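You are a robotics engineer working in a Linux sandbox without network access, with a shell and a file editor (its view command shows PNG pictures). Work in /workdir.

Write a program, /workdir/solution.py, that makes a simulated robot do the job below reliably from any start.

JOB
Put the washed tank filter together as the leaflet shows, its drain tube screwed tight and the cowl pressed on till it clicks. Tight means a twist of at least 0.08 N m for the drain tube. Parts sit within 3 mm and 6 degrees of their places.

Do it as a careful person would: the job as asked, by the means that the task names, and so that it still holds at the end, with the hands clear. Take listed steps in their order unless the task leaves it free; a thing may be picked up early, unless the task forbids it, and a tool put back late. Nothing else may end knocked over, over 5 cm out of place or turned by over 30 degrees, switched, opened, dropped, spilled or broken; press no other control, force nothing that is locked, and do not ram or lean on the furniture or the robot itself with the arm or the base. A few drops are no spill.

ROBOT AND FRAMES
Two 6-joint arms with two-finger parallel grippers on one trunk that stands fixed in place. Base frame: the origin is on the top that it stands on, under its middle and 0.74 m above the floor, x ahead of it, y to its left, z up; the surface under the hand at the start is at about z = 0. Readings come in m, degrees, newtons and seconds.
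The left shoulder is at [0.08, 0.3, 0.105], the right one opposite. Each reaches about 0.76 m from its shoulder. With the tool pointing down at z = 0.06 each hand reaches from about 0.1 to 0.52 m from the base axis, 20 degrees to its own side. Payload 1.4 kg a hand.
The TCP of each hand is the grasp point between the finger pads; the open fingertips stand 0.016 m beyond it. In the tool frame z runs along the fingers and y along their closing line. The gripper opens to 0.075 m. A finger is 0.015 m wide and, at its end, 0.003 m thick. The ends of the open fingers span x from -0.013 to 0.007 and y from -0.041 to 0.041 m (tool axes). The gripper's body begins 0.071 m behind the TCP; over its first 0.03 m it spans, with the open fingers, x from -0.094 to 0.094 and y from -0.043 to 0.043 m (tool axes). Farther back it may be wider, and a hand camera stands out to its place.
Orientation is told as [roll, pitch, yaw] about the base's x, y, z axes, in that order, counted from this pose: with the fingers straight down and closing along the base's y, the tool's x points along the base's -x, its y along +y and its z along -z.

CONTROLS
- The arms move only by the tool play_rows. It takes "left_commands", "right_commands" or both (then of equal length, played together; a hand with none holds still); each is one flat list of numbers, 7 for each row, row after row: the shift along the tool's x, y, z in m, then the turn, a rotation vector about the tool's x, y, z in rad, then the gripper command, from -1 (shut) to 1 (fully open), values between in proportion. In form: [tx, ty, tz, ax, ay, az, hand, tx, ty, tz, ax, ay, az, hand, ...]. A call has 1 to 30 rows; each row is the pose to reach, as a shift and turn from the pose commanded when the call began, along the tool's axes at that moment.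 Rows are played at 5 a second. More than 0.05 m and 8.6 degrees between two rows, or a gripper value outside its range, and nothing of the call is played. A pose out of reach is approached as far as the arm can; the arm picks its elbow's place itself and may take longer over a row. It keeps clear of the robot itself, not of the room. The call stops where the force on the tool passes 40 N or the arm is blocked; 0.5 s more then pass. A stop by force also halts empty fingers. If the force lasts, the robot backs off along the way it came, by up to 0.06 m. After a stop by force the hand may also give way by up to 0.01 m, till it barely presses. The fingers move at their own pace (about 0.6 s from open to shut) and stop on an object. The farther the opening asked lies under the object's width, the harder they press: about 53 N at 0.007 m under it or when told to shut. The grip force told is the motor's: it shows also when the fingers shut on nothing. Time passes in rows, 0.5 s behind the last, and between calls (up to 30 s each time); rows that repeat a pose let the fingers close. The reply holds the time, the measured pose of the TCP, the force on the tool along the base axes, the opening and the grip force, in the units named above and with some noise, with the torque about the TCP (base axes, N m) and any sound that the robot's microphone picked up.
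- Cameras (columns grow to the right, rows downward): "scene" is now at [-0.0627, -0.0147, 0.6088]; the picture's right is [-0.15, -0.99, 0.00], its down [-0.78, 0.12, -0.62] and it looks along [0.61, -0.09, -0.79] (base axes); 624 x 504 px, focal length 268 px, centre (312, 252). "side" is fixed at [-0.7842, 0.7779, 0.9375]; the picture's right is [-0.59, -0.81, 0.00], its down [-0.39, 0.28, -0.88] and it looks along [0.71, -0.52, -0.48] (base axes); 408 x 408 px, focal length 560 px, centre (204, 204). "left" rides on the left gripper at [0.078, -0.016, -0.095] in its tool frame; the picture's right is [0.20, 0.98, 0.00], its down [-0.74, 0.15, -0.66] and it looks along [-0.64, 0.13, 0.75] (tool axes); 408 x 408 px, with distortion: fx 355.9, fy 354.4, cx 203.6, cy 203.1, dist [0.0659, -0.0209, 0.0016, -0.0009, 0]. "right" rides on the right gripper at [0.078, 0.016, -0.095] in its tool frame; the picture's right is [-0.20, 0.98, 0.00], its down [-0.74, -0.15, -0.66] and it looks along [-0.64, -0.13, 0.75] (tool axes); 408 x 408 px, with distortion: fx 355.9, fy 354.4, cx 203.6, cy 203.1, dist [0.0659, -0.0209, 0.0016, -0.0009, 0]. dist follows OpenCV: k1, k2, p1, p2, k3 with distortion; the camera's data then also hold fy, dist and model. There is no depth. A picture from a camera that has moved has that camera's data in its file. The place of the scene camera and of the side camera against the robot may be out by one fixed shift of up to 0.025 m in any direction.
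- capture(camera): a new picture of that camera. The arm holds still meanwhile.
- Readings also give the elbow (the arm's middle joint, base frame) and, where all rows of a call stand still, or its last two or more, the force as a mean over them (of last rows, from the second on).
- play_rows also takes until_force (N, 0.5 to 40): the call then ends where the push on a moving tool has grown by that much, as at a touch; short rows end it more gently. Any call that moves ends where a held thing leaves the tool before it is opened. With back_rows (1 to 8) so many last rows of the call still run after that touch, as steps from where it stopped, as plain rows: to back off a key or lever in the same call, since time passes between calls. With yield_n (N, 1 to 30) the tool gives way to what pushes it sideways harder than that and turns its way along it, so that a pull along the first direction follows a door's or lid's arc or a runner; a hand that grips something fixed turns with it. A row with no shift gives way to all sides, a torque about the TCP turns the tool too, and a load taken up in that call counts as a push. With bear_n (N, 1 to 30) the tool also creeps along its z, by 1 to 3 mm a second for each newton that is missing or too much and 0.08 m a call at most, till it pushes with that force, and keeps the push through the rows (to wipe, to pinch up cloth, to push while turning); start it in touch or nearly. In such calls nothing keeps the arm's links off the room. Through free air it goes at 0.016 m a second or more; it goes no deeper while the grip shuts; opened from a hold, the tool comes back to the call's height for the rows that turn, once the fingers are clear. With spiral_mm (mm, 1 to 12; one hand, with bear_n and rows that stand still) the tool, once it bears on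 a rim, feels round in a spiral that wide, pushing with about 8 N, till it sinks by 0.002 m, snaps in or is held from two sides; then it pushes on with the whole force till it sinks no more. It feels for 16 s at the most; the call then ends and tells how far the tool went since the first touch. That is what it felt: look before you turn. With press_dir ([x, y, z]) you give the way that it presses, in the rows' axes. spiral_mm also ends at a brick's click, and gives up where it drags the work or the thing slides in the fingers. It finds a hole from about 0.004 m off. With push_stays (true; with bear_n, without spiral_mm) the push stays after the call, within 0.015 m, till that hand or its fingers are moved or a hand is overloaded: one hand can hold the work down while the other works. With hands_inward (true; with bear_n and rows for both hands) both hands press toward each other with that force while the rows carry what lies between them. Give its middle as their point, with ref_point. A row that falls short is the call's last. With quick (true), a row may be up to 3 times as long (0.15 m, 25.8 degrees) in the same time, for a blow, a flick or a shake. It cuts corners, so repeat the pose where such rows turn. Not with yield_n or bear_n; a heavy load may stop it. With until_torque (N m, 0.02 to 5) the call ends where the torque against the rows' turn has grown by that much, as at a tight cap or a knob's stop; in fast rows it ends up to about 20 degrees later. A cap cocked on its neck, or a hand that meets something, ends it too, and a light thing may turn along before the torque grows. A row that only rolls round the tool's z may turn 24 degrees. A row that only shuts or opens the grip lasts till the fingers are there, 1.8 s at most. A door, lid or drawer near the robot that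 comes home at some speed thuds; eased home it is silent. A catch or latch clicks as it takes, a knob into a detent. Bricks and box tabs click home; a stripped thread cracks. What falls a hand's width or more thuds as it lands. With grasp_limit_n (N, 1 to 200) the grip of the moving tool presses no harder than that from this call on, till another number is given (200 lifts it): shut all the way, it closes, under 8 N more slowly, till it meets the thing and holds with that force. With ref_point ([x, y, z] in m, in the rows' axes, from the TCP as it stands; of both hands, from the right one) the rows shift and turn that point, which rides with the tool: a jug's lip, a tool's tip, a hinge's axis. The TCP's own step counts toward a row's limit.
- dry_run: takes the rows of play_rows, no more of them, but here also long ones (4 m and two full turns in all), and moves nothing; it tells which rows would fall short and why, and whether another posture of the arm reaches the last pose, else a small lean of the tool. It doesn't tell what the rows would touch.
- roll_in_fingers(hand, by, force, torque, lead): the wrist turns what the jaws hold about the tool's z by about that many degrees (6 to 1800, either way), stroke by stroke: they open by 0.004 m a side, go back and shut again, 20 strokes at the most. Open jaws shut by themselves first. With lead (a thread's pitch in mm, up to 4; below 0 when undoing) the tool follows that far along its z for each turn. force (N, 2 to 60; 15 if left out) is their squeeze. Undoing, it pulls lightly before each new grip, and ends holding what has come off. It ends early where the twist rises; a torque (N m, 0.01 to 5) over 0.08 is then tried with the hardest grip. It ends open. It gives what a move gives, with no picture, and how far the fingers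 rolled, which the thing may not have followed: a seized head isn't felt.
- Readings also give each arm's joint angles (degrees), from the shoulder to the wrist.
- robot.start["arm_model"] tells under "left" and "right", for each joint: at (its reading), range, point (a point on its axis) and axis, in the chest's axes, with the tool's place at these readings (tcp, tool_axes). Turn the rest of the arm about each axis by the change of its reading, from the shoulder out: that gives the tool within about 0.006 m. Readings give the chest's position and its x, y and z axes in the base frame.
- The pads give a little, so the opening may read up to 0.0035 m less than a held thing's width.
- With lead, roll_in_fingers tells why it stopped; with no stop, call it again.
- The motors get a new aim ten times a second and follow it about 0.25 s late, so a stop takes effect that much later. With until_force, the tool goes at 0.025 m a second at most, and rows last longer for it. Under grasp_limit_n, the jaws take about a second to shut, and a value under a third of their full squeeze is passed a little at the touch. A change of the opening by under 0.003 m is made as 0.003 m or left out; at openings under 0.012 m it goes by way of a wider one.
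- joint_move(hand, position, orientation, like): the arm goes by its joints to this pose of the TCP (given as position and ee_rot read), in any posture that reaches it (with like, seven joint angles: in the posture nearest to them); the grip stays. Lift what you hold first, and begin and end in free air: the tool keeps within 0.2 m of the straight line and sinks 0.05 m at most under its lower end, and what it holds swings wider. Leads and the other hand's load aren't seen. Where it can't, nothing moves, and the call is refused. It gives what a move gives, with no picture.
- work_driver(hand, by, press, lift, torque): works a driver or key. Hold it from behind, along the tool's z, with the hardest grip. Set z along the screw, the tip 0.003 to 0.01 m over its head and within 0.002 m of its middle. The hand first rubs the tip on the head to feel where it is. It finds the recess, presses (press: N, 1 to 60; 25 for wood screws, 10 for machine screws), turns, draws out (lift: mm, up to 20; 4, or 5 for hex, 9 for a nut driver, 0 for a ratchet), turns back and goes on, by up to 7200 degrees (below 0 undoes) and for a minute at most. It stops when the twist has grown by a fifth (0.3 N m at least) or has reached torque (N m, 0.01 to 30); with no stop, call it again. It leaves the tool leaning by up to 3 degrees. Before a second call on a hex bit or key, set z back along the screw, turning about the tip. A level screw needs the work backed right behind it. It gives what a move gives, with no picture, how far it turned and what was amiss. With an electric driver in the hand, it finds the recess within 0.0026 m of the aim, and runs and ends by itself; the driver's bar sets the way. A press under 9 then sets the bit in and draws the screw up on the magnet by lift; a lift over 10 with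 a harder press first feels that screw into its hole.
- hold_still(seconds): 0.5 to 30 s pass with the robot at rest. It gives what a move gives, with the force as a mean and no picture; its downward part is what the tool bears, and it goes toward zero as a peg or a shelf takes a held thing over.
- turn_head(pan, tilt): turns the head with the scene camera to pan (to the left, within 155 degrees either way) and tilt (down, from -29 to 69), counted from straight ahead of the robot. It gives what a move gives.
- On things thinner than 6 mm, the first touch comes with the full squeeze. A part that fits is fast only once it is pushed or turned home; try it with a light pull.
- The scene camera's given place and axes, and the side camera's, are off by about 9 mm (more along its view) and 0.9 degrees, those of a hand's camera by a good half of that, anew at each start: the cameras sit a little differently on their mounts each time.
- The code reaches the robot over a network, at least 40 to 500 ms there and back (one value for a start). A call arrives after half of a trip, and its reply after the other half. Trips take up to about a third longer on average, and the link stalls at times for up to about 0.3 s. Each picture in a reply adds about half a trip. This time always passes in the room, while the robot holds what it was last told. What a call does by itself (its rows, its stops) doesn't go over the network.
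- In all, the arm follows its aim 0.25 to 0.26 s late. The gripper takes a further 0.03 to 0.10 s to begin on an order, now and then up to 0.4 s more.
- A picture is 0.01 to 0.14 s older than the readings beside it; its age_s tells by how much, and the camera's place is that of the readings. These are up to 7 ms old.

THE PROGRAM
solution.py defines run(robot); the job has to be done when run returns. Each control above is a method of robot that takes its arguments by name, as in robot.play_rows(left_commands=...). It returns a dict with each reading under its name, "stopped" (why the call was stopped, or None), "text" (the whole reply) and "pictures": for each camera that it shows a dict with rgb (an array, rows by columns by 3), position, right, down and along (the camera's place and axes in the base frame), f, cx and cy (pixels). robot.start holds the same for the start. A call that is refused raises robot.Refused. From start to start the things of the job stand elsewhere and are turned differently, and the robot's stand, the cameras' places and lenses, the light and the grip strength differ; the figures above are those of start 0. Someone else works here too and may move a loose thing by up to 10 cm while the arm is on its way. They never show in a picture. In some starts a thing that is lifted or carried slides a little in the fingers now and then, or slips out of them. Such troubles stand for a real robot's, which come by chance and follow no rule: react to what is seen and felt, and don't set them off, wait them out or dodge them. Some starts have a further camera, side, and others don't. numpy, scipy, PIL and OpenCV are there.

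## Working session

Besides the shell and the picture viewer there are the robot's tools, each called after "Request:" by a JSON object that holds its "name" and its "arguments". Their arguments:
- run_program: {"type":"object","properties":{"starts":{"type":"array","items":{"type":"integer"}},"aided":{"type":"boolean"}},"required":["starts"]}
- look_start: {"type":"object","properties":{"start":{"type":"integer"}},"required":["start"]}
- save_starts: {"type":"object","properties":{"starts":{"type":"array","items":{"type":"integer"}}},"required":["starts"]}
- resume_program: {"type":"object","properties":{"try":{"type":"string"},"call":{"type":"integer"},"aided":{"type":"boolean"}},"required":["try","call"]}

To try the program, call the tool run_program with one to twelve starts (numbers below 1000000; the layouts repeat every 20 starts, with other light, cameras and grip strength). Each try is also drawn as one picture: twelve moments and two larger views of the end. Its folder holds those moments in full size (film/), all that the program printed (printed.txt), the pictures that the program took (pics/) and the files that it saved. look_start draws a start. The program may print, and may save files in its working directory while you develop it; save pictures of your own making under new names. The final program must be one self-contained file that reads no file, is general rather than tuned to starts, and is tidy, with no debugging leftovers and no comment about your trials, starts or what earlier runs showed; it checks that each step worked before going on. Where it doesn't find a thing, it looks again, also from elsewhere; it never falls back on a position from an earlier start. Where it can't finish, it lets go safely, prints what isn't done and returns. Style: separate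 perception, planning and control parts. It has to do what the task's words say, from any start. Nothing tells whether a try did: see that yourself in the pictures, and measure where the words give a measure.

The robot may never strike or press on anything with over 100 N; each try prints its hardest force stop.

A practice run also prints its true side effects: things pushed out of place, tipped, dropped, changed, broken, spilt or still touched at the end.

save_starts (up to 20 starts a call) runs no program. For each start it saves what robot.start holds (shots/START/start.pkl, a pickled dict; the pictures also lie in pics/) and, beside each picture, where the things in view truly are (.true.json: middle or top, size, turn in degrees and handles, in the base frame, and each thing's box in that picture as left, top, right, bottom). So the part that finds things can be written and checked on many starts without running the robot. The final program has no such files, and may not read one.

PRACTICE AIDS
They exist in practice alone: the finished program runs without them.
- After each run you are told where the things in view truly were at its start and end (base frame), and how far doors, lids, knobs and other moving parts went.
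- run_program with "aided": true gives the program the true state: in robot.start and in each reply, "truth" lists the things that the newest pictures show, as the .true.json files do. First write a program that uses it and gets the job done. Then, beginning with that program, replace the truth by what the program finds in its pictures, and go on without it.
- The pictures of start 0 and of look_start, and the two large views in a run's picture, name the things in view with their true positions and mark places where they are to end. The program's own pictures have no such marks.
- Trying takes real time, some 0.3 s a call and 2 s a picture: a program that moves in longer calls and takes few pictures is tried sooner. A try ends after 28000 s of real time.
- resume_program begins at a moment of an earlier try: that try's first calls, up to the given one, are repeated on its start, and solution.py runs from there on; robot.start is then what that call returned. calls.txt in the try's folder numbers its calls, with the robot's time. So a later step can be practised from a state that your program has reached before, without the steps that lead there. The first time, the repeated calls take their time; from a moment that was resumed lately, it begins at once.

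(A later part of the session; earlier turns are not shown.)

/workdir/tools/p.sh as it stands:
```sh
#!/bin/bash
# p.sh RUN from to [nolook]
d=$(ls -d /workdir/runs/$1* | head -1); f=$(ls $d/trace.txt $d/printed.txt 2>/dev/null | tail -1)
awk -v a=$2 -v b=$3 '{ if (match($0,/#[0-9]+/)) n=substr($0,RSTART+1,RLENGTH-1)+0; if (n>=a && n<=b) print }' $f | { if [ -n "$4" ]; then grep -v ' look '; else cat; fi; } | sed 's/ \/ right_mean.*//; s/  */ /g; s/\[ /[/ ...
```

```bash
cd /workdir && cat src/5_control.py
```

```text
# ======================================================================================
# Control
# ======================================================================================

class Arm:
    """Moves one soft arm so that its tool truly gets where it should."""

    TRAVEL_ROW, LONGEST_ROW = (28 * MM, 7 * DEG), (46 * MM, 8.2 * DEG)
    FRICTION, SCATTER, LOST = 0.25 * DEG, 0.14 * DEG, 3 * DEG

    def __init__(self, robot, world, hand):
        self.robot, self.world, self.hand = robot, world, hand
        self.kinematics = world.arms[hand]
        self.grip, self.pinch, self.heard_click, self.reply = 1.0, None, False, robot.start
        self._lose_aim()

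    @property
    def tool(self):
        return self.world.tool(self.hand)

    @property
    def gap(self):
        return self.world.gaps[self.hand]

    @property
    def fingertips(self):
        return apply(self.tool, [0, 0, FINGERTIP])

    @property
    def twist(self):
        """The torque with which something resists a clockwise turn of the tool about the vertical."""
        return self.reply[self.hand + "_wrist_torque"][2]

    def _lose_aim(self):
        """The aim is the reading at which the arm would rest without friction or contact."""
        self.aim, self.aim_doubt = self.world.joints[self.hand].copy(), (2 * self.FRICTION) ** 2

    def _learn_aim(self, moved):
        self.aim_doubt += (0.04 * DEG) ** 2 + (0.005 * moved) ** 2
        gain = self.aim_doubt / (self.aim_doubt + self.SCATTER ** 2)
        self.aim = self.aim + gain * (self.world.joints[self.hand] - self.aim)
        self.aim_doubt *= 1 - gain

    def _pace(self, path):
        """How far the tool shifts and turns between rows of joint angles."""
        frames = self.kinematics.forward(path)
        return np.linalg.norm(difference(frames[1:], frames[:-1]).reshape(-1, 2, 3), axis=-1)

    def _play(self, aims, **options):
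        """Plays aims, in as many rows and calls as that takes. True if they ran to their end."""
        path = np.array([self.aim, *aims])
        counts = (self._pace(path) / self.LONGEST_ROW).max(1).astype(int) + 1
        aims = np.concatenate([np.linspace(a, b, count + 1)[1:] for a, b, count in zip(path, path[1:], counts)])
        return all(self._call(aims[i:i + 30], **options) for i in range(0, len(aims), 30))

    def _call(self, aims, **options):
        steps = inverse(self.kinematics.forward(self.aim)) @ self.kinematics.forward(aims)
        rows = np.c_[difference(steps, np.eye(4)), np.full(len(aims), self.grip)]
        self.reply = self.robot.play_rows(**{self.hand + "_commands": rows.ravel().tolist()}, **options)
        self.world.read(self.reply)
        self.heard_click |= any(sound in (self.reply.get("heard") or "") for sound in ("snap", "click"))
        stopped, short = self.reply["stopped"] or "", re.search(r"out of reach.*?row (\d+)", self.reply["text"])
        if stopped:
            self._lose_aim()
        elif short:
            self.aim, self.aim_doubt = np.array([self.aim, *aims][int(short[1]) - 1]), self.LOST ** 2
        else:
            self.aim = np.array(aims[-1])
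        if self.pinch is not None and ("left the tool" in stopped or self.gap < self.pinch - 6 * MM):
            self.pinch = None
            raise StepFailed("the part slipped out of the fingers")
        return not (stopped or short)

    def _aims(self, postures):
        """The readings at which the arm truly has these postures."""
        def error(readings):
            return self.world.joint_error(self.hand, readings)

        return np.array([posture - error(posture - error(posture)) for posture in postures])

    def _follow(self, postures, free=True, push=0.0, **options):
        """Passes through true postures. Each joint is led by its friction, and twice that just before the end.

        A free move must not be stopped; one in contact tells whether it ran to its end.
        """
        start, aims = self.world.joints[self.hand], self._aims(postures)
        leads = np.clip(np.diff([start, *aims], axis=0) * len(aims) / (0.08 * DEG), -1, 1) * self.FRICTION
        rows = np.array([*(aims + leads)[:-1], aims[-1] + 2 * leads[-1], aims[-1]])
        arrived = self._play(self.kinematics.loaded(rows, push), **options)
        if free:
            self._learn_aim(np.linalg.norm(aims[-1] - start))
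        if free and not arrived:
            raise StepFailed(f"the {self.hand} arm was {self.reply['stopped'] or 'at the end of its reach'}")
        return arrived

    def _posture(self, goal):
        joints, margin = self.world.solve(self.hand, goal)
        if np.min(margin) < -3 * DEG:
            raise StepFailed("a pose is out of the arm's reach")
        return joints

    def travel(self, goal):
        """Goes to a pose by a clear way."""
        world, load = self.world, self.world.carried(self.hand)
        room = Room(world, self.hand, self.gap, *load, carrying=bool(load),
                    other_posture=world.true_joints(other_hand(self.hand)))
        for posture in room.route(world.true_joints(self.hand), self._posture(goal)):
            start = world.true_joints(self.hand)
            count = int(20 * (self._pace(np.linspace(start, posture, 21)) / self.TRAVEL_ROW).max()) + 2
            shares = np.r_[np.arange(count - 1) + 0.6, count - 1] / (count - 1)
            self._follow(start + np.outer(shares, posture - start))

    def move(self, goal, step=8 * MM, free=True):
        """Goes straight to a pose."""
        change = difference(goal, self.tool)
        count = int(max(np.linalg.norm(change[:3]) / step, np.linalg.norm(change[3:]) / (4 * DEG))) + 1
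        self._follow(self._posture(between(self.tool, goal, np.arange(1, count + 1) / count)), free)

    def move_within_reach(self, goal):
        """Goes straight towards a pose, as far as the joints allow."""
        way = between(self.tool, goal, np.linspace(0, 1, 9))
        margins = self.world.solve(self.hand, way)[1]
        self.move(way[np.cumprod(margins >= min(margins[0], 2 * DEG)).sum() - 1])

    def settle(self, goal, point=(0, 0, FINGERTIP), across=0.45 * MM, along=1.2 * MM):
        """Nudges the tool against its joints' friction until a point that rides with it is in place."""
        misses = []
        for leeway in np.linspace(1, 2, 8):
            misses.append(apply(goal, point) - apply(self.tool, point))
            swing = np.linalg.norm(difference(goal, self.tool)[3:])
            if np.hypot(*misses[-1][:2]) < leeway * across and abs(misses[-1][2]) < leeway * along and swing < 1.2 * DEG:
                return
            if len(misses) > 3 and np.linalg.norm(np.mean(misses[-3:], 0)) > 3.5 * MM:
                self.aim_doubt = self.LOST ** 2
                raise StepFailed(f"something holds the {self.hand} hand back")
            self.move(goal)

    def press(self, goal, force):
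        """Bears down on a pose with about this force, then takes the load off."""
        loaded = self.kinematics.loaded(self._aims([self._posture(goal)]), force)[0]
        self._play([*np.linspace(self.aim, loaded, int(force / 3) + 4)[1:], loaded, loaded, loaded])
        self._play(np.linspace(self.aim, self.world.joints[self.hand], 4)[1:])
        self.world.shake(self.hand)

    def swing(self, axis, tool, end, push=None, **options):
        """Takes a tool pose, given in a frame, round that frame's z axis from where it is to an angle.

        With a push the tool is in contact; then the result tells whether the turn ran to its end.
        """
        start = difference(inverse(axis) @ self.tool, tool)[5]
        angles = np.linspace(start, end, int(abs(end - start) / (7 * DEG)) + 2)[1:]
        postures = self._posture(axis @ spun(angles) @ tool)
        return self._follow(postures, push is None, push or 0.0, **options)

    def open(self, gap):
        self.pinch, self.grip = None, 2 * min(gap, FULL_GAP) / FULL_GAP - 1
        self._play([self.aim] * 2)

    def grasp(self, width, force):
        """Shuts the fingers and checks that they meet something of this width."""
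        self.pinch, self.grip = None, -1.0
        self._play([self.aim] * 3, grasp_limit_n=force)
        if abs(self.gap + 1 * MM - width) > 4 * MM:
            raise StepFailed(f"the fingers shut to {self.gap / MM:.0f} mm on a part of {width / MM:.0f} mm")
        self.pinch = self.gap


class Scout:
    """Aims the cameras to keep the world's estimate true, and finds what has gone astray."""

    NEARBY = 0.13
    SURVEY = [np.array([x, y, 0]) for x in (0.2, 0.42) for y in (-0.4, -0.2, 0, 0.2, 0.4)]

    def __init__(self, robot, world, arms):
        self.robot, self.world, self.arms, self.eyes = robot, world, arms, Eyes(world)
        self.oriented, self.picture, self.first_overview = set(), None, None

    def is_parked(self, hand):
        return np.linalg.norm(difference(parking_pose(self.world, hand), self.arms[hand].tool)[:3]) < 40 * MM

    def park(self, *hands):
        for hand in hands:
            if not self.is_parked(hand):
                self.arms[hand].travel(parking_pose(self.world, hand))

    def use(self, hand):
        """Clears the other arm away. The first time, the hand gets its bearings from a safe height."""
        self.park(other_hand(hand))
        if hand not in self.oriented:
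            self.oriented.add(hand)
            for name in filter(self.world.knows, ("sump", "board") if hand == "left" else ("board", "sump")):
                self.view(self.world.middle(name), 0.27, hands=[hand])
        return self.arms[hand]

    def attend(self, hand, spot, goal):
        """Aims the idle hand's camera at a spot too, out of the way of a hand that is going to a pose there."""
        world, idle = self.world, other_hand(hand)
        tool = plan_view(world, idle, spot, 0.28, other_postures=[world.true_joints(hand), world.solve(hand, goal)[0]])
        if tool is not None:
            with contextlib.suppress(StepFailed):
                self.arms[idle].travel(tool)
            self.look(hand)

    def look(self, camera):
        """Gives the things' qualities in a new picture. A hand that attends the one with this camera looks first."""
        if camera in HANDS and not self.is_parked(other_hand(camera)):
            self._read(other_hand(camera))
        return self._read(camera)

    def _read(self, camera):
        """Follows all things in a new picture. One that has left its place is sought nearby."""
        world = self.world
        self.picture = self.eyes.open(camera, self.robot.capture(camera=camera)["pictures"][camera])
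        qualities = self.eyes.follow(self.picture)
        for name in world.carried(None):
            if name in qualities and max(qualities.get(member, 0) for member in (name, *world.carried(name))) <= Eyes.GOOD:
                stance, least = stance_of(world.frame(name)), max(Eyes.GOOD, qualities[name] + 0.2)
                found = self.eyes.find(self.picture, name, [stance], world.middle(name), self.NEARBY, least)
                qualities[name] = max(qualities[name], found)
        top = world.topmost()
        if camera in HANDS and qualities.get(top, 1) < Eyes.FAIR:
            least = max(Eyes.FAIR, qualities[top] + 0.15)
            found = self.eyes.find(self.picture, top, ["stacked"], world.middle(top), 10 * MM, least)
            qualities[top] = max(qualities[top], found)
        return qualities

    def watch(self, camera, *groups, least=Eyes.GONE):
        """Looks, and fails if a group of things that belong together has moved or doesn't show where it should."""
        frames = [self.world.frame(names[0]) for names in groups]
        qualities = self.look(camera)
        for names, before in zip(groups, frames):
            rated = {name: qualities[name] for name in names if name in qualities} or {names[0]: Eyes.GOOD}
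            shift, swing = np.linalg.norm(difference(unspun(self.world.frame(names[0]), before), before).reshape(2, 3), axis=1)
            moved = not self.world.holder(names[0]) and (shift > 15 * MM or swing > 15 * DEG)
            if moved or max(rated.values()) <= least or min(rated.values()) < Eyes.NO_TRACE:
                raise StepFailed(f"the {names[0] if moved else min(rated, key=rated.get)} is not where it was")
        return qualities

    def view(self, spot, distance, bearing=0.0, hands=HANDS):
        """Looks at a spot with the nearest empty hand that can get there, or else from the head."""
        for hand in sorted(hands, key=lambda hand: reach_cost(self.world, hand, pose(spot))):
            tool = None if self.world.carried(hand) else plan_view(self.world, hand, spot, distance, bearing)
            if tool is not None:
                arm = self.use(hand)
                with contextlib.suppress(StepFailed):
                    arm.travel(tool)
                    return self.look(hand)
        return self.overview()

    def overview(self):
        self.park(*HANDS)
        return self.look("scene")

    def take_stock(self):
        """Finds the things as they are laid out."""
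        world = self.world
        for hand in HANDS:
            self.eyes.calibrate(hand, self.robot.start["pictures"][hand])
        self.robot.turn_head(pan=3, tilt=56)
        self.overview()
        self.first_overview = self.picture
        for name in THINGS:
            searches = [(["upright"], TABLE_MIDDLE, 0.4)]
            if name == "tube" and world.knows("board"):
                searches = [(["upright"], apply(world.frame("board"), HOLDER.at), 10 * MM),
                            (["lying"], world.middle("board"), self.NEARBY)]
            elif name in PARTS and world.knows("board"):
                searches = [(["upright"], world.middle("board"), self.NEARBY)]
            any(self.eyes.find(self.picture, name, *search) for search in searches)

    def locate(self, name):
        """Makes sure of a thing: where it is thought to be, else from the head, else with the hands' cameras."""
        world, mistaken = self.world, []
        last = world.middle(name) if world.knows(name) else world.last_seen.get(name, TABLE_MIDDLE)
        survey = [last * [1, 1, 0], *sorted(self.SURVEY, key=lambda spot: np.linalg.norm(spot - last))]
        searches = [(TABLE_MIDDLE, max(TABLE_SPAN), self.first_overview)] * 3 + [(last, self.NEARBY, None)]
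        searches += [(spot, 0.2, None) for spot in survey]
        found = world.knows(name)
        while not (found and self._inspect(name)):
            if not searches:
                raise ThingLost(f"the {name} can't be found")
            from_head = len(searches) > len(survey)
            spot, span, since = searches.pop(0)
            if name in PARTS:
                world.forget(name)
            self.overview() if from_head else self.view(spot, 0.32)
            found = self.eyes.find(self.picture, name, stances_for(name), spot, span, since=since, ruled_out=mistaken * from_head)
            mistaken += [world.middle(name)] if found else []
        if name in PARTS and np.linalg.norm((world.frame(name) - world.frame("sump"))[:2, 3]) < 15 * MM:
            world.hand_over(name, "sump")

    def _inspect(self, name):
        """Whether close looks from two sides agree on a thing's place."""
        world, distance = self.world, 0.2 if name in PARTS else 0.3
        self.view(world.middle(name), distance)
        if self.picture.camera not in HANDS:
            return False
        if not self.eyes.find(self.picture, name, stances_for(name), world.middle(name), 40 * MM, least=Eyes.FAIR):
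            return False
        middle = world.middle(name)
        quality = self.view(middle, distance, 50 * DEG).get(name, 0)
        return quality > Eyes.GOOD and np.linalg.norm(world.middle(name) - middle) < 15 * MM
```

Request:
{"name": "run_program", "arguments": {"starts": [132,133,136,138,139,141,147,156,159,130,134,143]}}

```text
start 132: the program ran to its end; ended at 476 s after 126 calls; force stops 0; side effects: none; picture: runs/038_start132/film.png
truly, at the start (base frame, m): 
truly, at the end (base frame, m): 
#5 Setback: no hand can take the seal where it is and bring it to its place
#15 Setback: no hand can take the seal where it is and bring it to its place
#24 Setback: no hand can take the seal where it is and bring it to its place
#33 Setback: no hand can take the seal where it is and bring it to its place
#42 Setback: no hand can take the seal where it is and bring it to its place
#51 Setback: no hand can take the seal where it is and bring it to its place
#60 Setback: no hand can take the seal where it is and bring it to its place
#69 Setback: no hand can take the seal where it is and bring it to its place
#78 Setback: no hand can take the seal where it is and bring it to its place
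#87 Setback: no hand can take the seal where it is and bring it to its place
#96 Setback: no hand can take the seal where it is and bring it to its place
#105 Setback: no hand can take the seal where it is and bring it to its place
#114 Setback: no hand can take the seal where it is and bring it to its place
#123 Setback: no hand can take the seal where it is and bring it to its place
#126 Not done: the seal, the mesh, the basket, the tube, the cowl.
#126 == end #126 looks 56  781s

start 133: the program ran to its end; ended at 1076 s after 549 calls; force stops 0; side effects: none; picture: runs/038_start133/film.png
truly, at the start (base frame, m): 
truly, at the end (base frame, m): 
#78 Setback: the mesh is not where it was
#180 Setback: the part slipped out of the fingers
#367 Setback: the tube doesn't go into its opening
#509 == #509 nip -> 0.27
#549 The tank filter is together.
#549 == end #549 looks 194  1381s
basket [0.9, -0.3, 52.2] cowl [0.9, 0.2, 140.8] mesh [-0.5, -0.6, 23.3] tube [-0.1, 0.1, 14.8]

start 136: the program ran to its end; ended at 501 s after 311 calls; force stops 0; side effects: none; picture: runs/038_start136/film.png
truly, at the start (base frame, m): 
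truly, at the end (base frame, m): 
#273 == #273 nip -> 0.25
#311 The tank filter is together.
#311 == end #311 looks 100  624s
basket [0.3, -0.5, 52.0] cowl [1.9, 0.1, 140.2] mesh [-0.9, -0.3, 23.3] tube [-0.3, 0.1, 14.3]

start 138: the program ran to its end; ended at 573 s after 321 calls; force stops 0; side effects: none; picture: runs/038_start138/film.png
truly, at the start (base frame, m): 
truly, at the end (base frame, m): 
#5 Setback: no hand can take the seal where it is and bring it to its place
#285 == #285 nip -> 0.28
#321 The tank filter is together.
#321 == end #321 looks 104  730s
basket [-0.7, -0.5, 51.9] cowl [1.6, -0.1, 140.4] mesh [0.5, 0.1, 23.0] tube [-0.2, 0.2, 14.3]

start 139: the program ran to its end; ended at 577 s after 358 calls; force stops 0; side effects: none; picture: runs/038_start139/film.png
truly, at the start (base frame, m): 
truly, at the end (base frame, m): 
#112 Setback: the basket is not where it was
#321 == #321 nip -> 0.25
#358 The tank filter is together.
#358 == end #358 looks 116  739s
basket [0.8, -0.4, 51.7] cowl [1.6, -0.5, 140.0] mesh [-1.1, 1.5, 21.9] tube [-0.5, 0.4, 14.2]

start 141: the program ran to its end; ended at 632 s after 351 calls; force stops 0; side effects: none; picture: runs/038_start141/film.png
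truly, at the start (base frame, m): 
truly, at the end (base frame, m): 
#214 Setback: the tube is not where it was
#293 == #293 nip -> 0.3
#299 Setback: the cowl is not where it was
#351 The tank filter is together.
#351 == end #351 looks 106  789s
basket [-0.4, 0.9, 52.8] cowl [2.1, -0.2, 141.3] mesh [-2.9, 1.8, 22.2] tube [-0.6, 0.8, 15.0]

start 147: the program ran to its end; ended at 552 s after 343 calls; force stops 0; side effects: none; picture: runs/038_start147/film.png
truly, at the start (base frame, m): 
truly, at the end (base frame, m): 
#22 Setback: the part slipped out of the fingers
#299 == #299 nip -> 0.44
#343 The tank filter is together.
#343 == end #343 looks 113  699s
basket [-0.3, -0.6, 51.5] cowl [1.8, -1.0, 139.8] mesh [-0.5, -0.9, 22.3] tube [-0.1, -0.2, 14.4]

start 156: the program ran to its end; ended at 547 s after 331 calls; force stops 0; side effects: none; picture: runs/038_start156/film.png
truly, at the start (base frame, m): 
truly, at the end (base frame, m): 
#296 == #296 nip -> 0.27999999999999997
#331 The tank filter is together.
#331 == end #331 looks 106  664s
basket [-0.3, -0.4, 51.9] cowl [1.2, -0.2, 140.5] mesh [-0.5, -0.2, 22.7] tube [-0.5, 0.3, 16.1]

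start 159: the program ran to its end; ended at 645 s after 348 calls; force stops 0; side effects: none; picture: runs/038_start159/film.png
truly, at the start (base frame, m): 
truly, at the end (base frame, m): 
#5 Setback: no hand can take the seal where it is and bring it to its place
#311 == #311 nip -> 0.2
#348 The tank filter is together.
#348 == end #348 looks 114  829s
basket [0.5, 0.2, 51.6] cowl [2.1, -0.0, 139.8] mesh [0.8, 0.9, 20.9] tube [-0.6, 0.4, 13.8]

start 130: the program ran to its end; ended at 539 s after 300 calls; force stops 0; side effects: none; picture: runs/038_start130/film.png
truly, at the start (base frame, m): 
truly, at the end (base frame, m): 
#262 == #262 nip -> 0.21999999999999997
#300 The tank filter is together.
#300 == end #300 looks 98  639s
basket [0.4, 0.1, 52.1] cowl [0.6, -0.2, 140.4] mesh [-1.1, 0.7, 22.9] tube [-0.4, 0.3, 14.4]

start 134: the program ran to its end; ended at 594 s after 344 calls; force stops 0; side effects: none; picture: runs/038_start134/film.png
truly, at the start (base frame, m): 
truly, at the end (base frame, m): 
#14 Setback: the seal is not where it was
#34 Setback: the part slipped out of the fingers
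#295 == #295 nip -> 0.13999999999999999
#309 == #309 nip -> 0.17
#344 The tank filter is together.
#344 == end #344 looks 115  726s
basket [0.6, 1.2, 52.5] cowl [1.6, 0.7, 140.6] mesh [-1.1, -1.2, 22.6] tube [-1.1, 0.1, 15.4]

start 143: the program ran to its end; ended at 532 s after 337 calls; force stops 0; side effects: none; picture: runs/038_start143/film.png
truly, at the start (base frame, m): 
truly, at the end (base frame, m): 
#295 == #295 nip -> 0.27
#337 The tank filter is together.
#337 == end #337 looks 101  664s
basket [0.6, 1.0, 52.2] cowl [1.3, 0.3, 140.8] mesh [0.1, 0.0, 23.2] tube [-1.5, 0.5, 16.9]
```

```bash
cd /workdir && cat src/4_planning.py && W=220 tools/p.sh 038_start132 0 26
```

```text
# ======================================================================================
# Planning (all poses and joint angles are true ones, not readings)
# ======================================================================================

def block_skin(blocks, spacing):
    """Points on the faces of blocks."""
    points = []
    for corners in blocks.reshape(-1, 2, 2, 2, 3):
        counts = [int(np.linalg.norm(np.diff(corners, axis=k), axis=-1).max() / spacing) + 2 for k in range(3)]
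        shares = [np.linspace([1, 0], [0, 1], count) for count in counts]
        inner = np.zeros(counts, bool)
        inner[1:-1, 1:-1, 1:-1] = True
        points.append(np.einsum("ia,jb,kc,abcx->ijkx", *shares, corners)[~inner])
    return np.concatenate(points)


class Room:
    """How far one arm, with its fingers at some gap, stays from everything else.

    A part that is being handled is no obstacle; with carrying, it rides in the fingers. The arm is meant to come
    near the things named in near ("table" included), so the distances to them count several times. A tube that
    hasn't been found may be standing in its holder. The other arm is parked unless its posture is given.
    """

    PLENTY = 60 * MM
    TRAVEL_CLEARANCE = 20 * MM

    def __init__(self, world, hand, gap, handled=None, carrying=False, near=(), other_posture=None):
        self.world, self.hand, self.arm, self.near = world, hand, world.arms[hand], near
        fingers, body = gripper_blocks(hand, gap)
        self.points = np.concatenate([block_skin(fingers, 14 * MM), block_skin(body, 22 * MM)])
        self.extremes = np.concatenate([body.reshape(-1, 3), self.points[::11]])
        if carrying:
            self.points = np.concatenate([self.points, apply(world.local(handled), PARTS[handled].skin)])
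        self.things = {name: world.frame(name) for name in world.carriers if name != handled}
        if world.knows("board") and not world.knows("tube"):
            self.things["tube"] = world.frame("board") @ pose(HOLDER.at + UP * BOARD.top)
        other = other_hand(hand)
        if other_posture is None:
            other_posture = world.solve(other, parking_pose(world, other))[0]
        middles, radii = arm_balls(world.arms[other], other_posture)
        blocks = apply(world.arms[other].forward(other_posture), np.concatenate(gripper_blocks(other, world.gaps[other])))
        post = np.concatenate([np.linspace(low, high, 4, endpoint=False) for low, high in zip(HEAD_POST, HEAD_POST[1:])])
        self.balls = np.concatenate([middles, blocks.mean(1), post])
        self.radii = np.r_[radii, np.linalg.norm(np.ptp(blocks, axis=1), axis=1) / 2, 0.06, np.full(len(post) - 1, 0.035)]
        self.back, self.side = np.max([[0.25, 0.42], *map(self._far_corner, {handled, *SLABS} & {*world.carried(None)})], 0)

    def _far_corner(self, name):
        """The leaflet stands behind the work and other work lies beside it, so the room is taken to end there."""
        frame = self.world.frame(name)
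        if name in PARTS:
            return np.abs(apply(frame, PARTS[name].skin)[:, :2]).max(0) + [10 * MM, 50 * MM]
        return np.abs(frame[:2, 3]) + 0.12

    def _weight(self, name):
        return 4 if name in self.near else 1

    def clearance(self, joints):
        """The least distance at each posture."""
        flat = joints.reshape(-1, 6)
        batches = np.array_split(flat, len(flat) // 300 + 1)
        return np.concatenate([self._distances(batch).min(1) for batch in batches]).reshape(joints.shape[:-1])

    def _distances(self, joints):
        """For rows of joint angles, the distance to each obstacle."""
        own, own_radii = arm_balls(self.arm, joints)
        points = np.concatenate([apply(self.arm.forward(joints), self.points), own[:, 4:]], 1)
        radii = np.r_[np.zeros(len(self.points)), own_radii[4:]]
        x, y, z = np.moveaxis(points, -1, 0)
        behind = 0.94 * (self.back + 0.35 * z - x) + 30 * MM
        beside = np.maximum(self.side - np.abs(y), z - 0.1)
        distances = [(np.minimum(behind, beside) - radii).min(1), (z - radii).min(1) * self._weight("table")]
        for name, frame in self.things.items():
            reach = (0.15 if name in ("board", "tube") else 0.1) + self.PLENTY
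            close = (x - frame[0, 3]) ** 2 + (y - frame[1, 3]) ** 2 + (z - frame[2, 3]) ** 2 < (reach + radii) ** 2
            local, free = apply(inverse(frame), points[close]), np.full(x.shape, self.PLENTY)
            for shape in THINGS[name].shapes:
                weight = max(self._weight(name), self._weight("table") if isinstance(shape, Slab) else 1)
                free[close] = np.minimum(free[close], (shape.distance(local) - radii[close.nonzero()[1]]) * weight)
            distances.append(free.min(1))
        coarse = np.r_[0:len(self.points):7, len(self.points):points.shape[1]]
        robot = np.linalg.norm(points[:, coarse, None] - self.balls, axis=-1) - self.radii - radii[coarse, None]
        return np.minimum(np.column_stack([*distances, robot.min((1, 2)), self.own_clearance(joints)]), self.PLENTY)

    def own_clearance(self, joints):
        """How far the gripper stays from its own shoulder and upper arm at rows of joint angles."""
        middles, radii = arm_balls(self.arm, joints)
        points = apply(self.arm.forward(joints), self.extremes)
        return (np.linalg.norm(points[:, :, None] - middles[:, None, :6], axis=-1) - radii[:6]).min((1, 2)) + 5 * MM

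    def route(self, start, goal):
        """Postures to pass through, on straight lines between joint angles, ending with the goal.

        Near a cramped end the way may be as cramped, but it never cuts into what that end is clear of.
        """
        rng = np.random.default_rng(0)
        ends = self._distances(np.array([start, goal]))
        ends = np.minimum(ends, np.maximum(ends.min(1, keepdims=True), 5 * MM))
        options = [[goal]]
        for count, scatter in ((1, 0.15), (1, 0.3), (2, 0.2), (2, 0.4)):
            for _ in range(60):
                shares = np.sort(rng.random(count))[:, None]
                vias = start + shares * (goal - start) + rng.normal([0, -0.6, -0.3, 0, 0, 0], 1, (count, 6)) * scatter
                if self.arm.margin(vias).min() > 7 * DEG:
                    options.append([*vias, goal])
        paths = [self._sampled([start, *option]) for option in options]
        spots = [self.arm.forward(path)[:, :3, 3] for path in paths]
        runs = [np.r_[0, np.cumsum(np.linalg.norm(np.diff(spot, axis=0), axis=1))] for spot in spots]
        order = np.argsort([run[-1] + 0.002 * len(run) + 0.03 * len(option) for run, option in zip(runs, options)])
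        for wanted in (self.TRAVEL_CLEARANCE, self.TRAVEL_CLEARANCE / 2):
            for i in order:
                growth = 0.1 * runs[i][:, None]
                need = np.minimum(wanted, np.minimum(ends[0] + growth, ends[1] + growth[-1] - growth) - MM)
                if all((self._distances(paths[i][k::3]) >= need[k::3]).all() for k in (1, 0, 2) if k < len(need)):
                    return options[i]
        raise StepFailed("there is no clear way for the arm")

    @staticmethod
    def _sampled(postures):
        legs = [np.linspace(a, b, int(np.abs(b - a).max() / (2 * DEG)) + 2) for a, b in zip(postures, postures[1:])]
        return np.concatenate(legs)

    def appraise(self, frames, least=1.5 * MM, enough=14 * MM, push=0):
        """For rows of tool poses (options, stations): a cost for each option, infinite if it can't be done.

        At the first station the arm should be able to bear down with the push.
        """
        joints, margin = self.world.solve(self.hand, frames)
        margin, cost = margin.min(-1), np.full(len(frames), np.inf)
        fit = (margin > 4 * DEG) & (np.abs(np.diff(joints, axis=1)).max((1, 2), initial=0) < 60 * DEG)
        if fit.any():
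            free = self.clearance(joints[fit]).min(-1)
            wrist = (joints[fit, 0, 4] / (45 * DEG)) ** 2 + (joints[fit, 0, 5] / (90 * DEG)) ** 2
            cramped = 8 * ramp(free, enough, 0) ** 2 + 2 * ramp(margin[fit], 14 * DEG, 4 * DEG) ** 2
            if push:
                aims = self.arm.loaded(joints[fit, 0], push)
                cramped += np.maximum(0, -self.own_clearance(aims) / (2 * MM)) + np.maximum(0, 4 - self.arm.margin(aims) / DEG)
            cost[fit] = np.where(free > least, wrist + cramped, np.inf)
        return cost


# Where the fingertips take a part (mm over its foot), its width there, the grip (N), the tool's angles to the part's
# axis with the best first (below 0 with the tool rolled half round), and how far (mm) beside the axis the hold is.
Hold = namedtuple("Hold", "height width force tilts aside", defaults=[0])
ACROSS = (60, 70, 50, 80, 90, 100, 110, -90, -70, -110)
FROM_THE_FOOT = (135, 145, 125, 160, 175, -160, -140)
HOLDS = {
    "upright": {
        "seal": [Hold(4.5, 13, 14, (15, 5, 25, 35, 45), side) for side in (22.3, -22.3)],
        "mesh": [Hold(32, 58, 20, (12, 2, 22, 32, 45, 60)), Hold(48, 58, 20, (12, 22, 32, 45, 60))],
        "basket": [Hold(43.5, 58, 20, (12, 2, 22, 32, 45, 55))],
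        "tube": [Hold(101, 30, 35, (22, 12, 32, 45, 60))],
        "cowl": [Hold(6, 34, 35, (15, 5, 25, 35, 45))],
    },
    "lying": {
        "seal": [Hold(5, 58, 10, ACROSS)],
        "mesh": [Hold(45, 58, 20, ACROSS), Hold(25, 58, 20, ACROSS)],
        "basket": [Hold(46, 58, 20, ACROSS), Hold(25, 49, 20, ACROSS)],
        "tube": [Hold(110, 30, 35, ACROSS), *(Hold(height, 20, 35, (90, 75, 105, -90)) for height in (78, 55, 30))],
        "cowl": [Hold(10, 34, 35, ACROSS)],
    },
    "inverted": {
        "seal": [Hold(5, 58, 10, FROM_THE_FOOT)],
        "mesh": [Hold(30, 58, 20, FROM_THE_FOOT)],
        "basket": [Hold(25, 49, 20, FROM_THE_FOOT)],
        "tube": [Hold(30, 20, 35, FROM_THE_FOOT)],
        "cowl": [Hold(10, 34, 35, FROM_THE_FOOT)],
    },
}
# The pushes (N) that are tried in turn until a part is down on its seat; the parts are in the leaflet's order.
PUSHES = {"seal": (3,), "mesh": (6, 10), "basket": (6, 10), "tube": (4, 8), "cowl": (20, 30, 38)}
# These two are measured from the foot of the sump; on the seal, the force is a push.
KNURL = Hold(124, 30, 15, (12, 22, 32))
SEAL_TOP = Hold(20, 40, 35, (0, 6, 12))

Grasp = namedtuple("Grasp", "cost hand tool width force")
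NO_GRASP = Grasp(np.inf, None, None, 0, 0)
# Where a part is let go, the openings that its foot enters on the way down, from the top, and the cost of going on.
Seat = namedtuple("Seat", "frame mouths onward", defaults=[0])

SPIN_STEP = 8 * DEG
SPINS = spun(np.arange(45) * SPIN_STEP)
APPROACH = 55 * MM
LIFT = 35 * MM
HOVER = 22 * MM


def backed(frames, distance):
    return frames @ pose([0, 0, -distance])


def opening_for(width):
    return min(FULL_GAP, width + 17 * MM)


def holding_pose(hold, tilt, beyond=0.0):
    """The tool in the part's frame, with the fingertips some way beyond the part's axis."""
    return backed(pose([0, hold.aside * MM, hold.height * MM], about(1, -tilt * DEG) @ FINGERS_DOWN), FINGERTIP - beyond)


def reach_cost(world, hand, frame):
    return 4 * np.linalg.norm(world.arms[hand].base[:2] - frame[:2, 3])


def level(world, name, height):
    """The upright frame on a thing's axis, some mm over its foot."""
    return pose(apply(world.frame(name), UP * height * MM))


def seat_of(world, name):
    rest, *mouths = {"seal": [("sump", 26.5), ("sump", 28)],
                     "mesh": [("sump", 20.5), ("sump", 28)],
                     "basket": [("mesh", 29), ("mesh", 70)],
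                     "tube": [("sump", 20.5), ("basket", 51), ("basket", 3), ("sump", 28)],
                     "cowl": [("tube", 127), ("tube", 138)]}[name]
    return Seat(level(world, *rest), [level(world, *mouth) for mouth in mouths])


def placing_costs(world, hand, name, in_hand, opening, seat):
    """For each spin of the part about its axis: the cost of lowering it onto a seat and leaving it there."""
    depth = seat.mouths[0][2, 3] - seat.frame[2, 3] if seat.mouths else 0
    tools = seat.frame @ SPINS @ inverse(in_hand)
    stations = np.stack([*(raised(tools, height) for height in (2 * MM, depth / 2 + MM, depth + HOVER)), backed(tools, APPROACH)], 1)
    room = Room(world, hand, opening, name, near=world.stack() if seat.mouths else ["table"])
    return room.appraise(stations, enough=20 * MM, push=PUSHES[name][-1] if seat.mouths else 0)


def plan_grasp(world, name, frame, seats, failed=()):
    """The best hand and hold to pick a part at a frame and bring it to one of the seats, and that seat.

    Grasps like those that failed before cost more.
    """
    stance, options = stance_of(frame), [(NO_GRASP, None)]
    for hand in HANDS if seats else ():
        for rank, hold in enumerate(HOLDS[stance][name]):
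            opening = opening_for(hold.width * MM)
            room = Room(world, hand, opening, name, near=["table", *(world.stack() if world.carriers[name] else [])])
            for place, tilt in enumerate(hold.tilts):
                tool = holding_pose(hold, tilt, 0 if stance == "upright" else 7 * MM)
                at = frame @ SPINS @ tool
                picking = room.appraise(np.stack([at, backed(at, APPROACH / 2), backed(at, APPROACH), raised(at, LIFT)], 1))
                for other, tried in failed:
                    picking += 3 * (other == hand) * (np.linalg.norm(difference(at, tried)[:, 3:], axis=1) < 25 * DEG)
                for seat in seats if np.isfinite(picking.min()) else ():
                    cost = picking.min() + placing_costs(world, hand, name, inverse(tool), opening, seat).min()
                    cost += 0.35 * place + 1.5 * rank + reach_cost(world, hand, seat.frame) + seat.onward
                    grasp = Grasp(cost, hand, SPINS[picking.argmin()] @ tool, hold.width * MM, hold.force)
                    options.append((grasp, seat))
    return min(options, key=lambda option: option[0].cost)


def free_spots(world, name, count):
    """Level spots with room around them for a part, the nearest to it and to the middle of the table first."""
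    spots, radius = table_grid(world, TABLE_MIDDLE, 0.3, 20 * MM), max(PARTS[name].height / 2, PARTS[name].radius) + 10 * MM
    spots = spots[(spots[:, 0] > 0.1 + radius) & (spots[:, 0] < world.frame("board")[0, 3] + 0.08)]
    rims = world.support(spots[:, None] + radius * SPINS[::3, :3, 0])
    spots = (spots + np.outer(rims[:, 0], UP))[np.ptp(rims, axis=1) == 0]
    room = np.min([shape.distance(apply(inverse(world.frame(other)), spots + 15 * MM * UP)) - radius
                   for other in world.carriers if other != name
                   for shape in THINGS[other].shapes if not isinstance(shape, Slab)], 0)
    cost = np.linalg.norm(spots - world.frame(name)[:3, 3], axis=1) + np.linalg.norm(spots - [0.28, -0.03, 0], axis=1)
    cost, chosen = cost + 0.5 * ramp(room, 70 * MM, 0) ** 2 + 10 * (room < 10 * MM), []
    for _ in range(count):
        chosen.append(spots[cost.argmin()])
        cost = cost + 5 * (np.linalg.norm(spots - chosen[-1], axis=1) < radius + 30 * MM)
    return chosen


def resting_seats(name, spot):
    """The ways to leave a part on a spot; the tube doesn't stand safely and the seal doesn't stay on its edge."""
    upright = [] if name == "tube" else [pose(spot)]
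    lying = [] if name == "seal" else pose(spot, about(2, np.arange(8) * 45 * DEG)) @ resting_bodies(name, "lying")
    return [Seat(frame, []) for frame in (*upright, *lying)]


def plan_next_move(world, name, failed):
    """A grasp and a seat for a part: its own seat, or else a rest from which that is easier to get to.

    An upturned part may have to be moved into the open as it is, and be let go a little over the table to get it on its side.
    """
    frame, home = world.frame(name), seat_of(world, name)
    move = plan_grasp(world, name, frame, [home], failed)
    for rank, spot in enumerate(free_spots(world, name, 8)):
        if move[0].cost < (np.inf if stance_of(frame) == "upright" else 12 + 2 * rank):
            break
        rests = [rest._replace(onward=min(plan_grasp(world, name, rest.frame, [home])[0].cost, 40) + 2)
                 for rest in resting_seats(name, spot)]
        if stance_of(frame) == "inverted":
            rests += [Seat(raised(rest.frame, 15 * MM), [], rest.onward + 5) for rest in rests]
            rests += [Seat(pose(spot) @ resting_bodies(name, "inverted")[0], [], 80)]
        move = min(move, plan_grasp(world, name, frame, rests, failed), key=lambda option: option[0].cost)
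    if not np.isfinite(move[0].cost):
        raise StepFailed(f"no hand can take the {name} where it is and bring it to its place")
    return move


def plan_rest(world, name, opening):
    """A tool pose at which a held part can be let go out of the way, on the table or else as little over it as can be."""
    for height in np.arange(0, 50, 12) * MM:
        seats = [seat for spot in free_spots(world, name, 8) for seat in resting_seats(name, spot + height * UP)]
        costs = np.array([placing_costs(world, world.holder(name), name, world.local(name), opening, seat)
                          + 3 * (stance_of(seat.frame) == "lying") for seat in seats])
        if np.isfinite(costs.min()):
            seat, spin = np.unravel_index(costs.argmin(), costs.shape)
            return seats[seat].frame @ SPINS[spin] @ inverse(world.local(name))
    raise StepFailed(f"there is no place to put the {name} down")


def plan_tamping(world, across):
    """A hand, and its pose over the sump's middle with both fingertips on the seal, across an earlier pose if given."""
    options = []
    for hand in HANDS:
        room = Room(world, hand, SEAL_TOP.width * MM, "seal", near=["sump"])
        for place, tilt in enumerate(SEAL_TOP.tilts):
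            tools = SPINS @ holding_pose(SEAL_TOP, tilt)
            at = level(world, "sump", 0) @ tools
            cost = room.appraise(np.stack([raised(at, 14 * MM), raised(at, APPROACH)], 1), push=1.3 * SEAL_TOP.force)
            cost += place + reach_cost(world, hand, at[0])
            cost += 0 if across is None else 3 * (tools[:, :3, 1] @ across[:3, 1]) ** 2
            options.append((cost.min(), hand, tools[cost.argmin()]))
    cost, hand, tool = min(options, key=lambda option: option[0])
    if not np.isfinite(cost):
        raise StepFailed("no hand can press on the seal")
    return hand, tool


def plan_strokes(world):
    """A hand for screwing the tube in, its pose over the sump's middle halfway through a stroke, and the stroke's angle."""
    options, axis = [], level(world, "sump", 0)
    for hand in HANDS:
        room = Room(world, hand, opening_for(KNURL.width * MM), "tube", near=world.stack())
        for place, tilt in enumerate(KNURL.tilts):
            tools = SPINS @ holding_pose(KNURL, tilt, 4 * MM)
            costs = room.appraise(np.stack([axis @ tools, raised(axis @ tools, -3 * MM)], 1))
            approach = room.appraise(backed(axis @ tools, APPROACH)[:, None])
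            for half in (7, 5, 3):
                cost = np.mean([approach, *(np.roll(costs, step) for step in range(-half, half + 1))], 0)
                cost += 0.35 * place + 10 / half + reach_cost(world, hand, axis)
                options.append((cost.min(), hand, tools[cost.argmin()], 2 * half * SPIN_STEP))
    cost, *strokes = min(options, key=lambda option: option[0])
    if not np.isfinite(cost):
        raise StepFailed("no hand can turn the tube")
    return strokes


def plan_view(world, hand, spot, distance, bearing=0.0, other_postures=(None,)):
    """A tool pose from which the hand's camera has a spot above its fingers, seen from about this bearing, or None."""
    arm, mount = world.arms[hand], CAMERA_MOUNTS[hand]
    ahead = np.arctan2(*(spot - arm.base)[1::-1])
    choices = np.meshgrid(np.arange(-90, 91, 15) * DEG, np.arange(-20, 41, 10) * DEG, [0.8, 1, 1.2, 1.5])
    swings, tilts, ranges = (choice.ravel() for choice in choices)
    rotations = about(2, ahead + swings) @ about(1, -tilts) @ FINGERS_DOWN
    sight = apply(mount, np.outer(ranges * distance, unit(np.array([0, -0.22, 1]))))
    tools = pose(spot - np.einsum("nij,nj->ni", rotations, sight), rotations)
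    rooms = [Room(world, hand, world.gaps[hand], other_posture=posture) for posture in other_postures]
    cost = sum(room.appraise(tools[:, None], least=15 * MM, enough=Room.PLENTY) for room in rooms)
    cost += 3 * (swings - bearing) ** 2 + 4 * (tilts + 0.1) ** 2 + 8 * (ranges - 1) ** 2
    return tools[cost.argmin()] if np.isfinite(cost.min()) else None


def parking_pose(world, hand):
    """Drawn back on the arm's own side, clear of the work and of the scene camera's view."""
    base = world.arms[hand].base
    heading = about(2, np.sign(base[1]) * 12 * DEG)
    return pose(base * [1, 1, 0] + heading @ [0.2, 0, 0.19], heading @ about(1, -25 * DEG) @ FINGERS_DOWN)
 #2 left travel(1) at [256.5 342.27 190.42] miss [0.97 0.78 0.42 0.2 -0.07 0.18] F [0.8, 0.0, 1.1] Tz 0.0 gap 75.0 0.1
 #3 right travel(1) at [255.6 -341.57 190.32] miss [0.07 0.11 0.32 -0.25 0.14 0.27] F [0.8, -1.1, -0.6] Tz 0.11 gap 75.0 0.1
 #4 look scene corr None: 
 #4 find board up in scene span 0.40 -> q0.69 [328.32 -105.12 0.] axis [-0. 0.01] (2.1s)
 #4 find sump up in scene span 0.40 -> q0.68 [328.96 106.23 0.] axis [-0.01 -0.] (1.5s)
 #4 find seal up in scene span 0.13 -> q0.91 [275.39 -54.85 8.2] axis [-0.04 0.03] (0.1s)
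 #4 find basket up in scene span 0.13 -> q0.79 [274.84 -157.21 8.2] axis [-0.03 0.09] (0.2s)
 #4 find cowl up in scene span 0.13 -> q0.75 [327.82 -99.68 8.2] axis [-0.02 0.01] (0.2s)
 #4 find mesh up in scene span 0.13 -> q0.51 [253.13 -31.19 8.2] axis [0.01 0.13] (0.2s)
 #4 find tube up in scene span 0.01 -> q0.00 (0.1s)
 #4 find tube ly in scene span 0.13 -> q0.66 [334.75 21.78 19.03] axis [0.23 -0.97 0.07] (2.2s)
== #4 fit seal (21s)
 #5 find mesh up in scene span 0.13 -> q0.54 [251.25 -30.43 8.2] axis [-0.02 0.11] (0.2s)
 #5 look scene corr None: basket q0.80 n141 s0 | sump q0.67 n278 s0 | board q0.69 n139 s0 | seal q0.93 n42 s0 | mesh q0.31 n124 s0 | tube q0.67 n95 s0 | cowl q0.76 n55 s0 | mesh* q0.54 n124 s0
Setback: no hand can take the seal where it is and bring it to its place
== #5 recover (111s)
 #6 find mesh up in scene span 0.13 -> q0.56 [251.07 -30.34 8.2] axis [-0. 0.11] (0.2s)
 #6 look scene corr None: basket q0.78 n142 s0 | sump q0.69 n279 s0 | board q0.69 n137 s0 | seal q0.93 n43 s0 | mesh q0.34 n124 s0 | tube q0.67 n95 s0 | cowl q0.74 n55 s0 | mesh* q0.56 n124 s0
== #6 locate seal (121s)
 #7 right travel(1) at [262.13 -138.37 150.93] miss [0.61 -0.65 -1.02 0.01 -0.03 -0.3] F [0.9, 2.0, -0.3] Tz -0.04 gap 75.0 0.1
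 #8 find mesh up in right span 0.13 -> q0.00 (0.2s)
 #8 look right corr [-0.33 -10.08 1.26]: basket q0.84 n231 s3 | board q0.74 n159 s13 | seal q0.67 n85 s1 | sump q0.67 n48 s2 | mesh q0.04 n81 s1 | tube q0.65 n94 s4 | cowl q0.61 n71 s1
 #9 right travel(1) at [266.82 50.75 139.32] miss [-0.34 0.5 1.95 0.36 0. -0.18] F [-2.0, -3.5, -2.1] Tz -0.06 gap 75.0 0.1
 #10 look right corr [1.32 -0.16 -1.2]: sump q0.61 n399 s1 | tube q0.72 n45 s1 | mesh q0.14 n44 s3
 #11 right travel(1) at [245.03 -98.01 121.15] miss [0.6 -0.02 -0.51 -0.01 -0.1 0.22] F [3.9, 3.5, 3.9] Tz 0.09 gap 75.0 0.0
 #12 find mesh up in right span 0.13 -> q0.00 (0.2s)
 #12 look right corr [-1.78 -2.45 -0.18]: basket q0.83 n239 s3 | seal q0.62 n100 s0 | sump q0.62 n223 s0 | board q0.84 n89 s2 | mesh q0.09 n126 s0 | tube q0.66 n115 s0 | cowl q0.59 n75 s1
 #12 find seal up,ly,le,st,pe in right span 0.04 -> q0.65 [270.28 -37.44 8.18] axis [-0.16 -0.2] (0.6s)
 #13 right travel(1) at [268.86 -92.79 122.47] miss [-0.14 -0.7 0.83 -0.1 -0.09 0.02] F [-2.7, -3.7, -2.5] Tz 0.08 gap 75.0 0.1
 #14 find mesh up in right span 0.13 -> q0.00 (0.2s)
 #14 look right corr [0.66 0.49 0.18]: seal q0.65 n107 s0 | sump q0.61 n243 s0 | basket q0.90 n100 s1 | board q0.83 n128 s0 | mesh q0.03 n177 s1 | tube q0.66 n124 s6 | cowl q0.66 n100 s0
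== #14 fit seal (138s)
 #15 find mesh up in scene span 0.13 -> q0.54 [248.72 -14.8 8.2] axis [0.02 0.13] (0.2s)
 #15 look scene corr None: sump q0.69 n281 s0 | basket q0.73 n81 s0 | board q0.83 n77 s0 | seal q0.90 n45 s0 | mesh q0.34 n114 s0 | tube q0.63 n38 s0 | mesh* q0.54 n114 s0
Setback: no hand can take the seal where it is and bring it to its place
== #15 recover (166s)
 #16 right open(1) at [269.76 -92.17 122.84] F [-0.3, -0.6, -0.1] Tz 0.02 gap 75.0 0.1
 #17 right move(1) at [271.18 -101.18 177.67] miss [0.43 0.54 0.68 0.17 -0.1 -0.09] F [-3.0, -2.8, -4.4] Tz 0.01 gap 75.0 0.0
 #18 right travel(1) at [256.36 -340.9 190.22] miss [0.83 0.79 0.22 -0.14 0.04 0.32] F [0.1, 0.8, -0.6] Tz -0.02 gap 75.0 0.1
 #19 find mesh up in scene span 0.13 -> q0.53 [245.12 -14.46 8.2] axis [-0.01 0.17] (0.2s)
 #19 look scene corr None: basket q0.78 n142 s0 | sump q0.68 n281 s0 | board q0.72 n141 s0 | seal q0.91 n46 s0 | mesh q0.31 n125 s0 | tube q0.67 n95 s0 | cowl q0.74 n55 s0 | mesh* q0.53 n126 s0
== #19 locate seal (177s)
 #20 right travel(1) at [243.3 -83.35 121.25] miss [0.98 -0.14 -0.44 0.37 -0.14 -0.28] F [1.1, -0.1, -1.5] Tz 0.02 gap 75.0 0.2
 #21 find mesh up in right span 0.13 -> q0.00 (0.2s)
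 #21 look right corr [-0.2 -0.64 -0.13]: basket q0.84 n139 s1 | seal q0.62 n104 s1 | sump q0.64 n236 s1 | board q0.85 n59 s0 | mesh q0.14 n141 s3 | tube q0.69 n123 s0 | cowl q0.63 n81 s0
 #21 find seal up,ly,le,st,pe in right span 0.04 -> q0.65 [270.43 -36.64 8.19] axis [-0.21 -0.27] (0.6s)
 #22 right travel(1) at [269.5 -90.79 122.08] miss [0.28 0.5 0.42 -0.08 0.12 -0.15] F [1.8, 0.9, 1.2] Tz -0.01 gap 75.0 0.1
 #23 find mesh up in right span 0.13 -> q0.00 (0.2s)
 #23 look right corr [0.12 0.09 0.14]: seal q0.66 n110 s0 | sump q0.60 n245 s0 | basket q0.92 n96 s1 | board q0.80 n128 s0 | mesh q0.02 n176 s1 | tube q0.67 n124 s4 | cowl q0.71 n99 s0
== #23 fit seal (186s)
 #24 find mesh up in scene span 0.13 -> q0.57 [246.76 -14.25 8.2] axis [-0. 0.14] (0.2s)
 #24 look scene corr None: sump q0.69 n282 s0 | basket q0.71 n84 s0 | board q0.83 n74 s0 | seal q0.89 n43 s0 | mesh q0.33 n115 s0 | tube q0.62 n37 s0 | mesh* q0.57 n114 s0
Setback: no hand can take the seal where it is and bring it to its place
== #24 recover (217s)
 #25 right open(1) at [269.5 -90.73 122.03] F [0.9, -0.2, 0.5] Tz -0.02 gap 75.0 0.0
 #26 right move(1) at [269.67 -100.52 175.47] miss [-1.04 -0.37 -0.73 -0.16 0.18 0.16] F [-1.8, -1.0, -1.6] Tz -0.01 gap 75.0 0.0
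```

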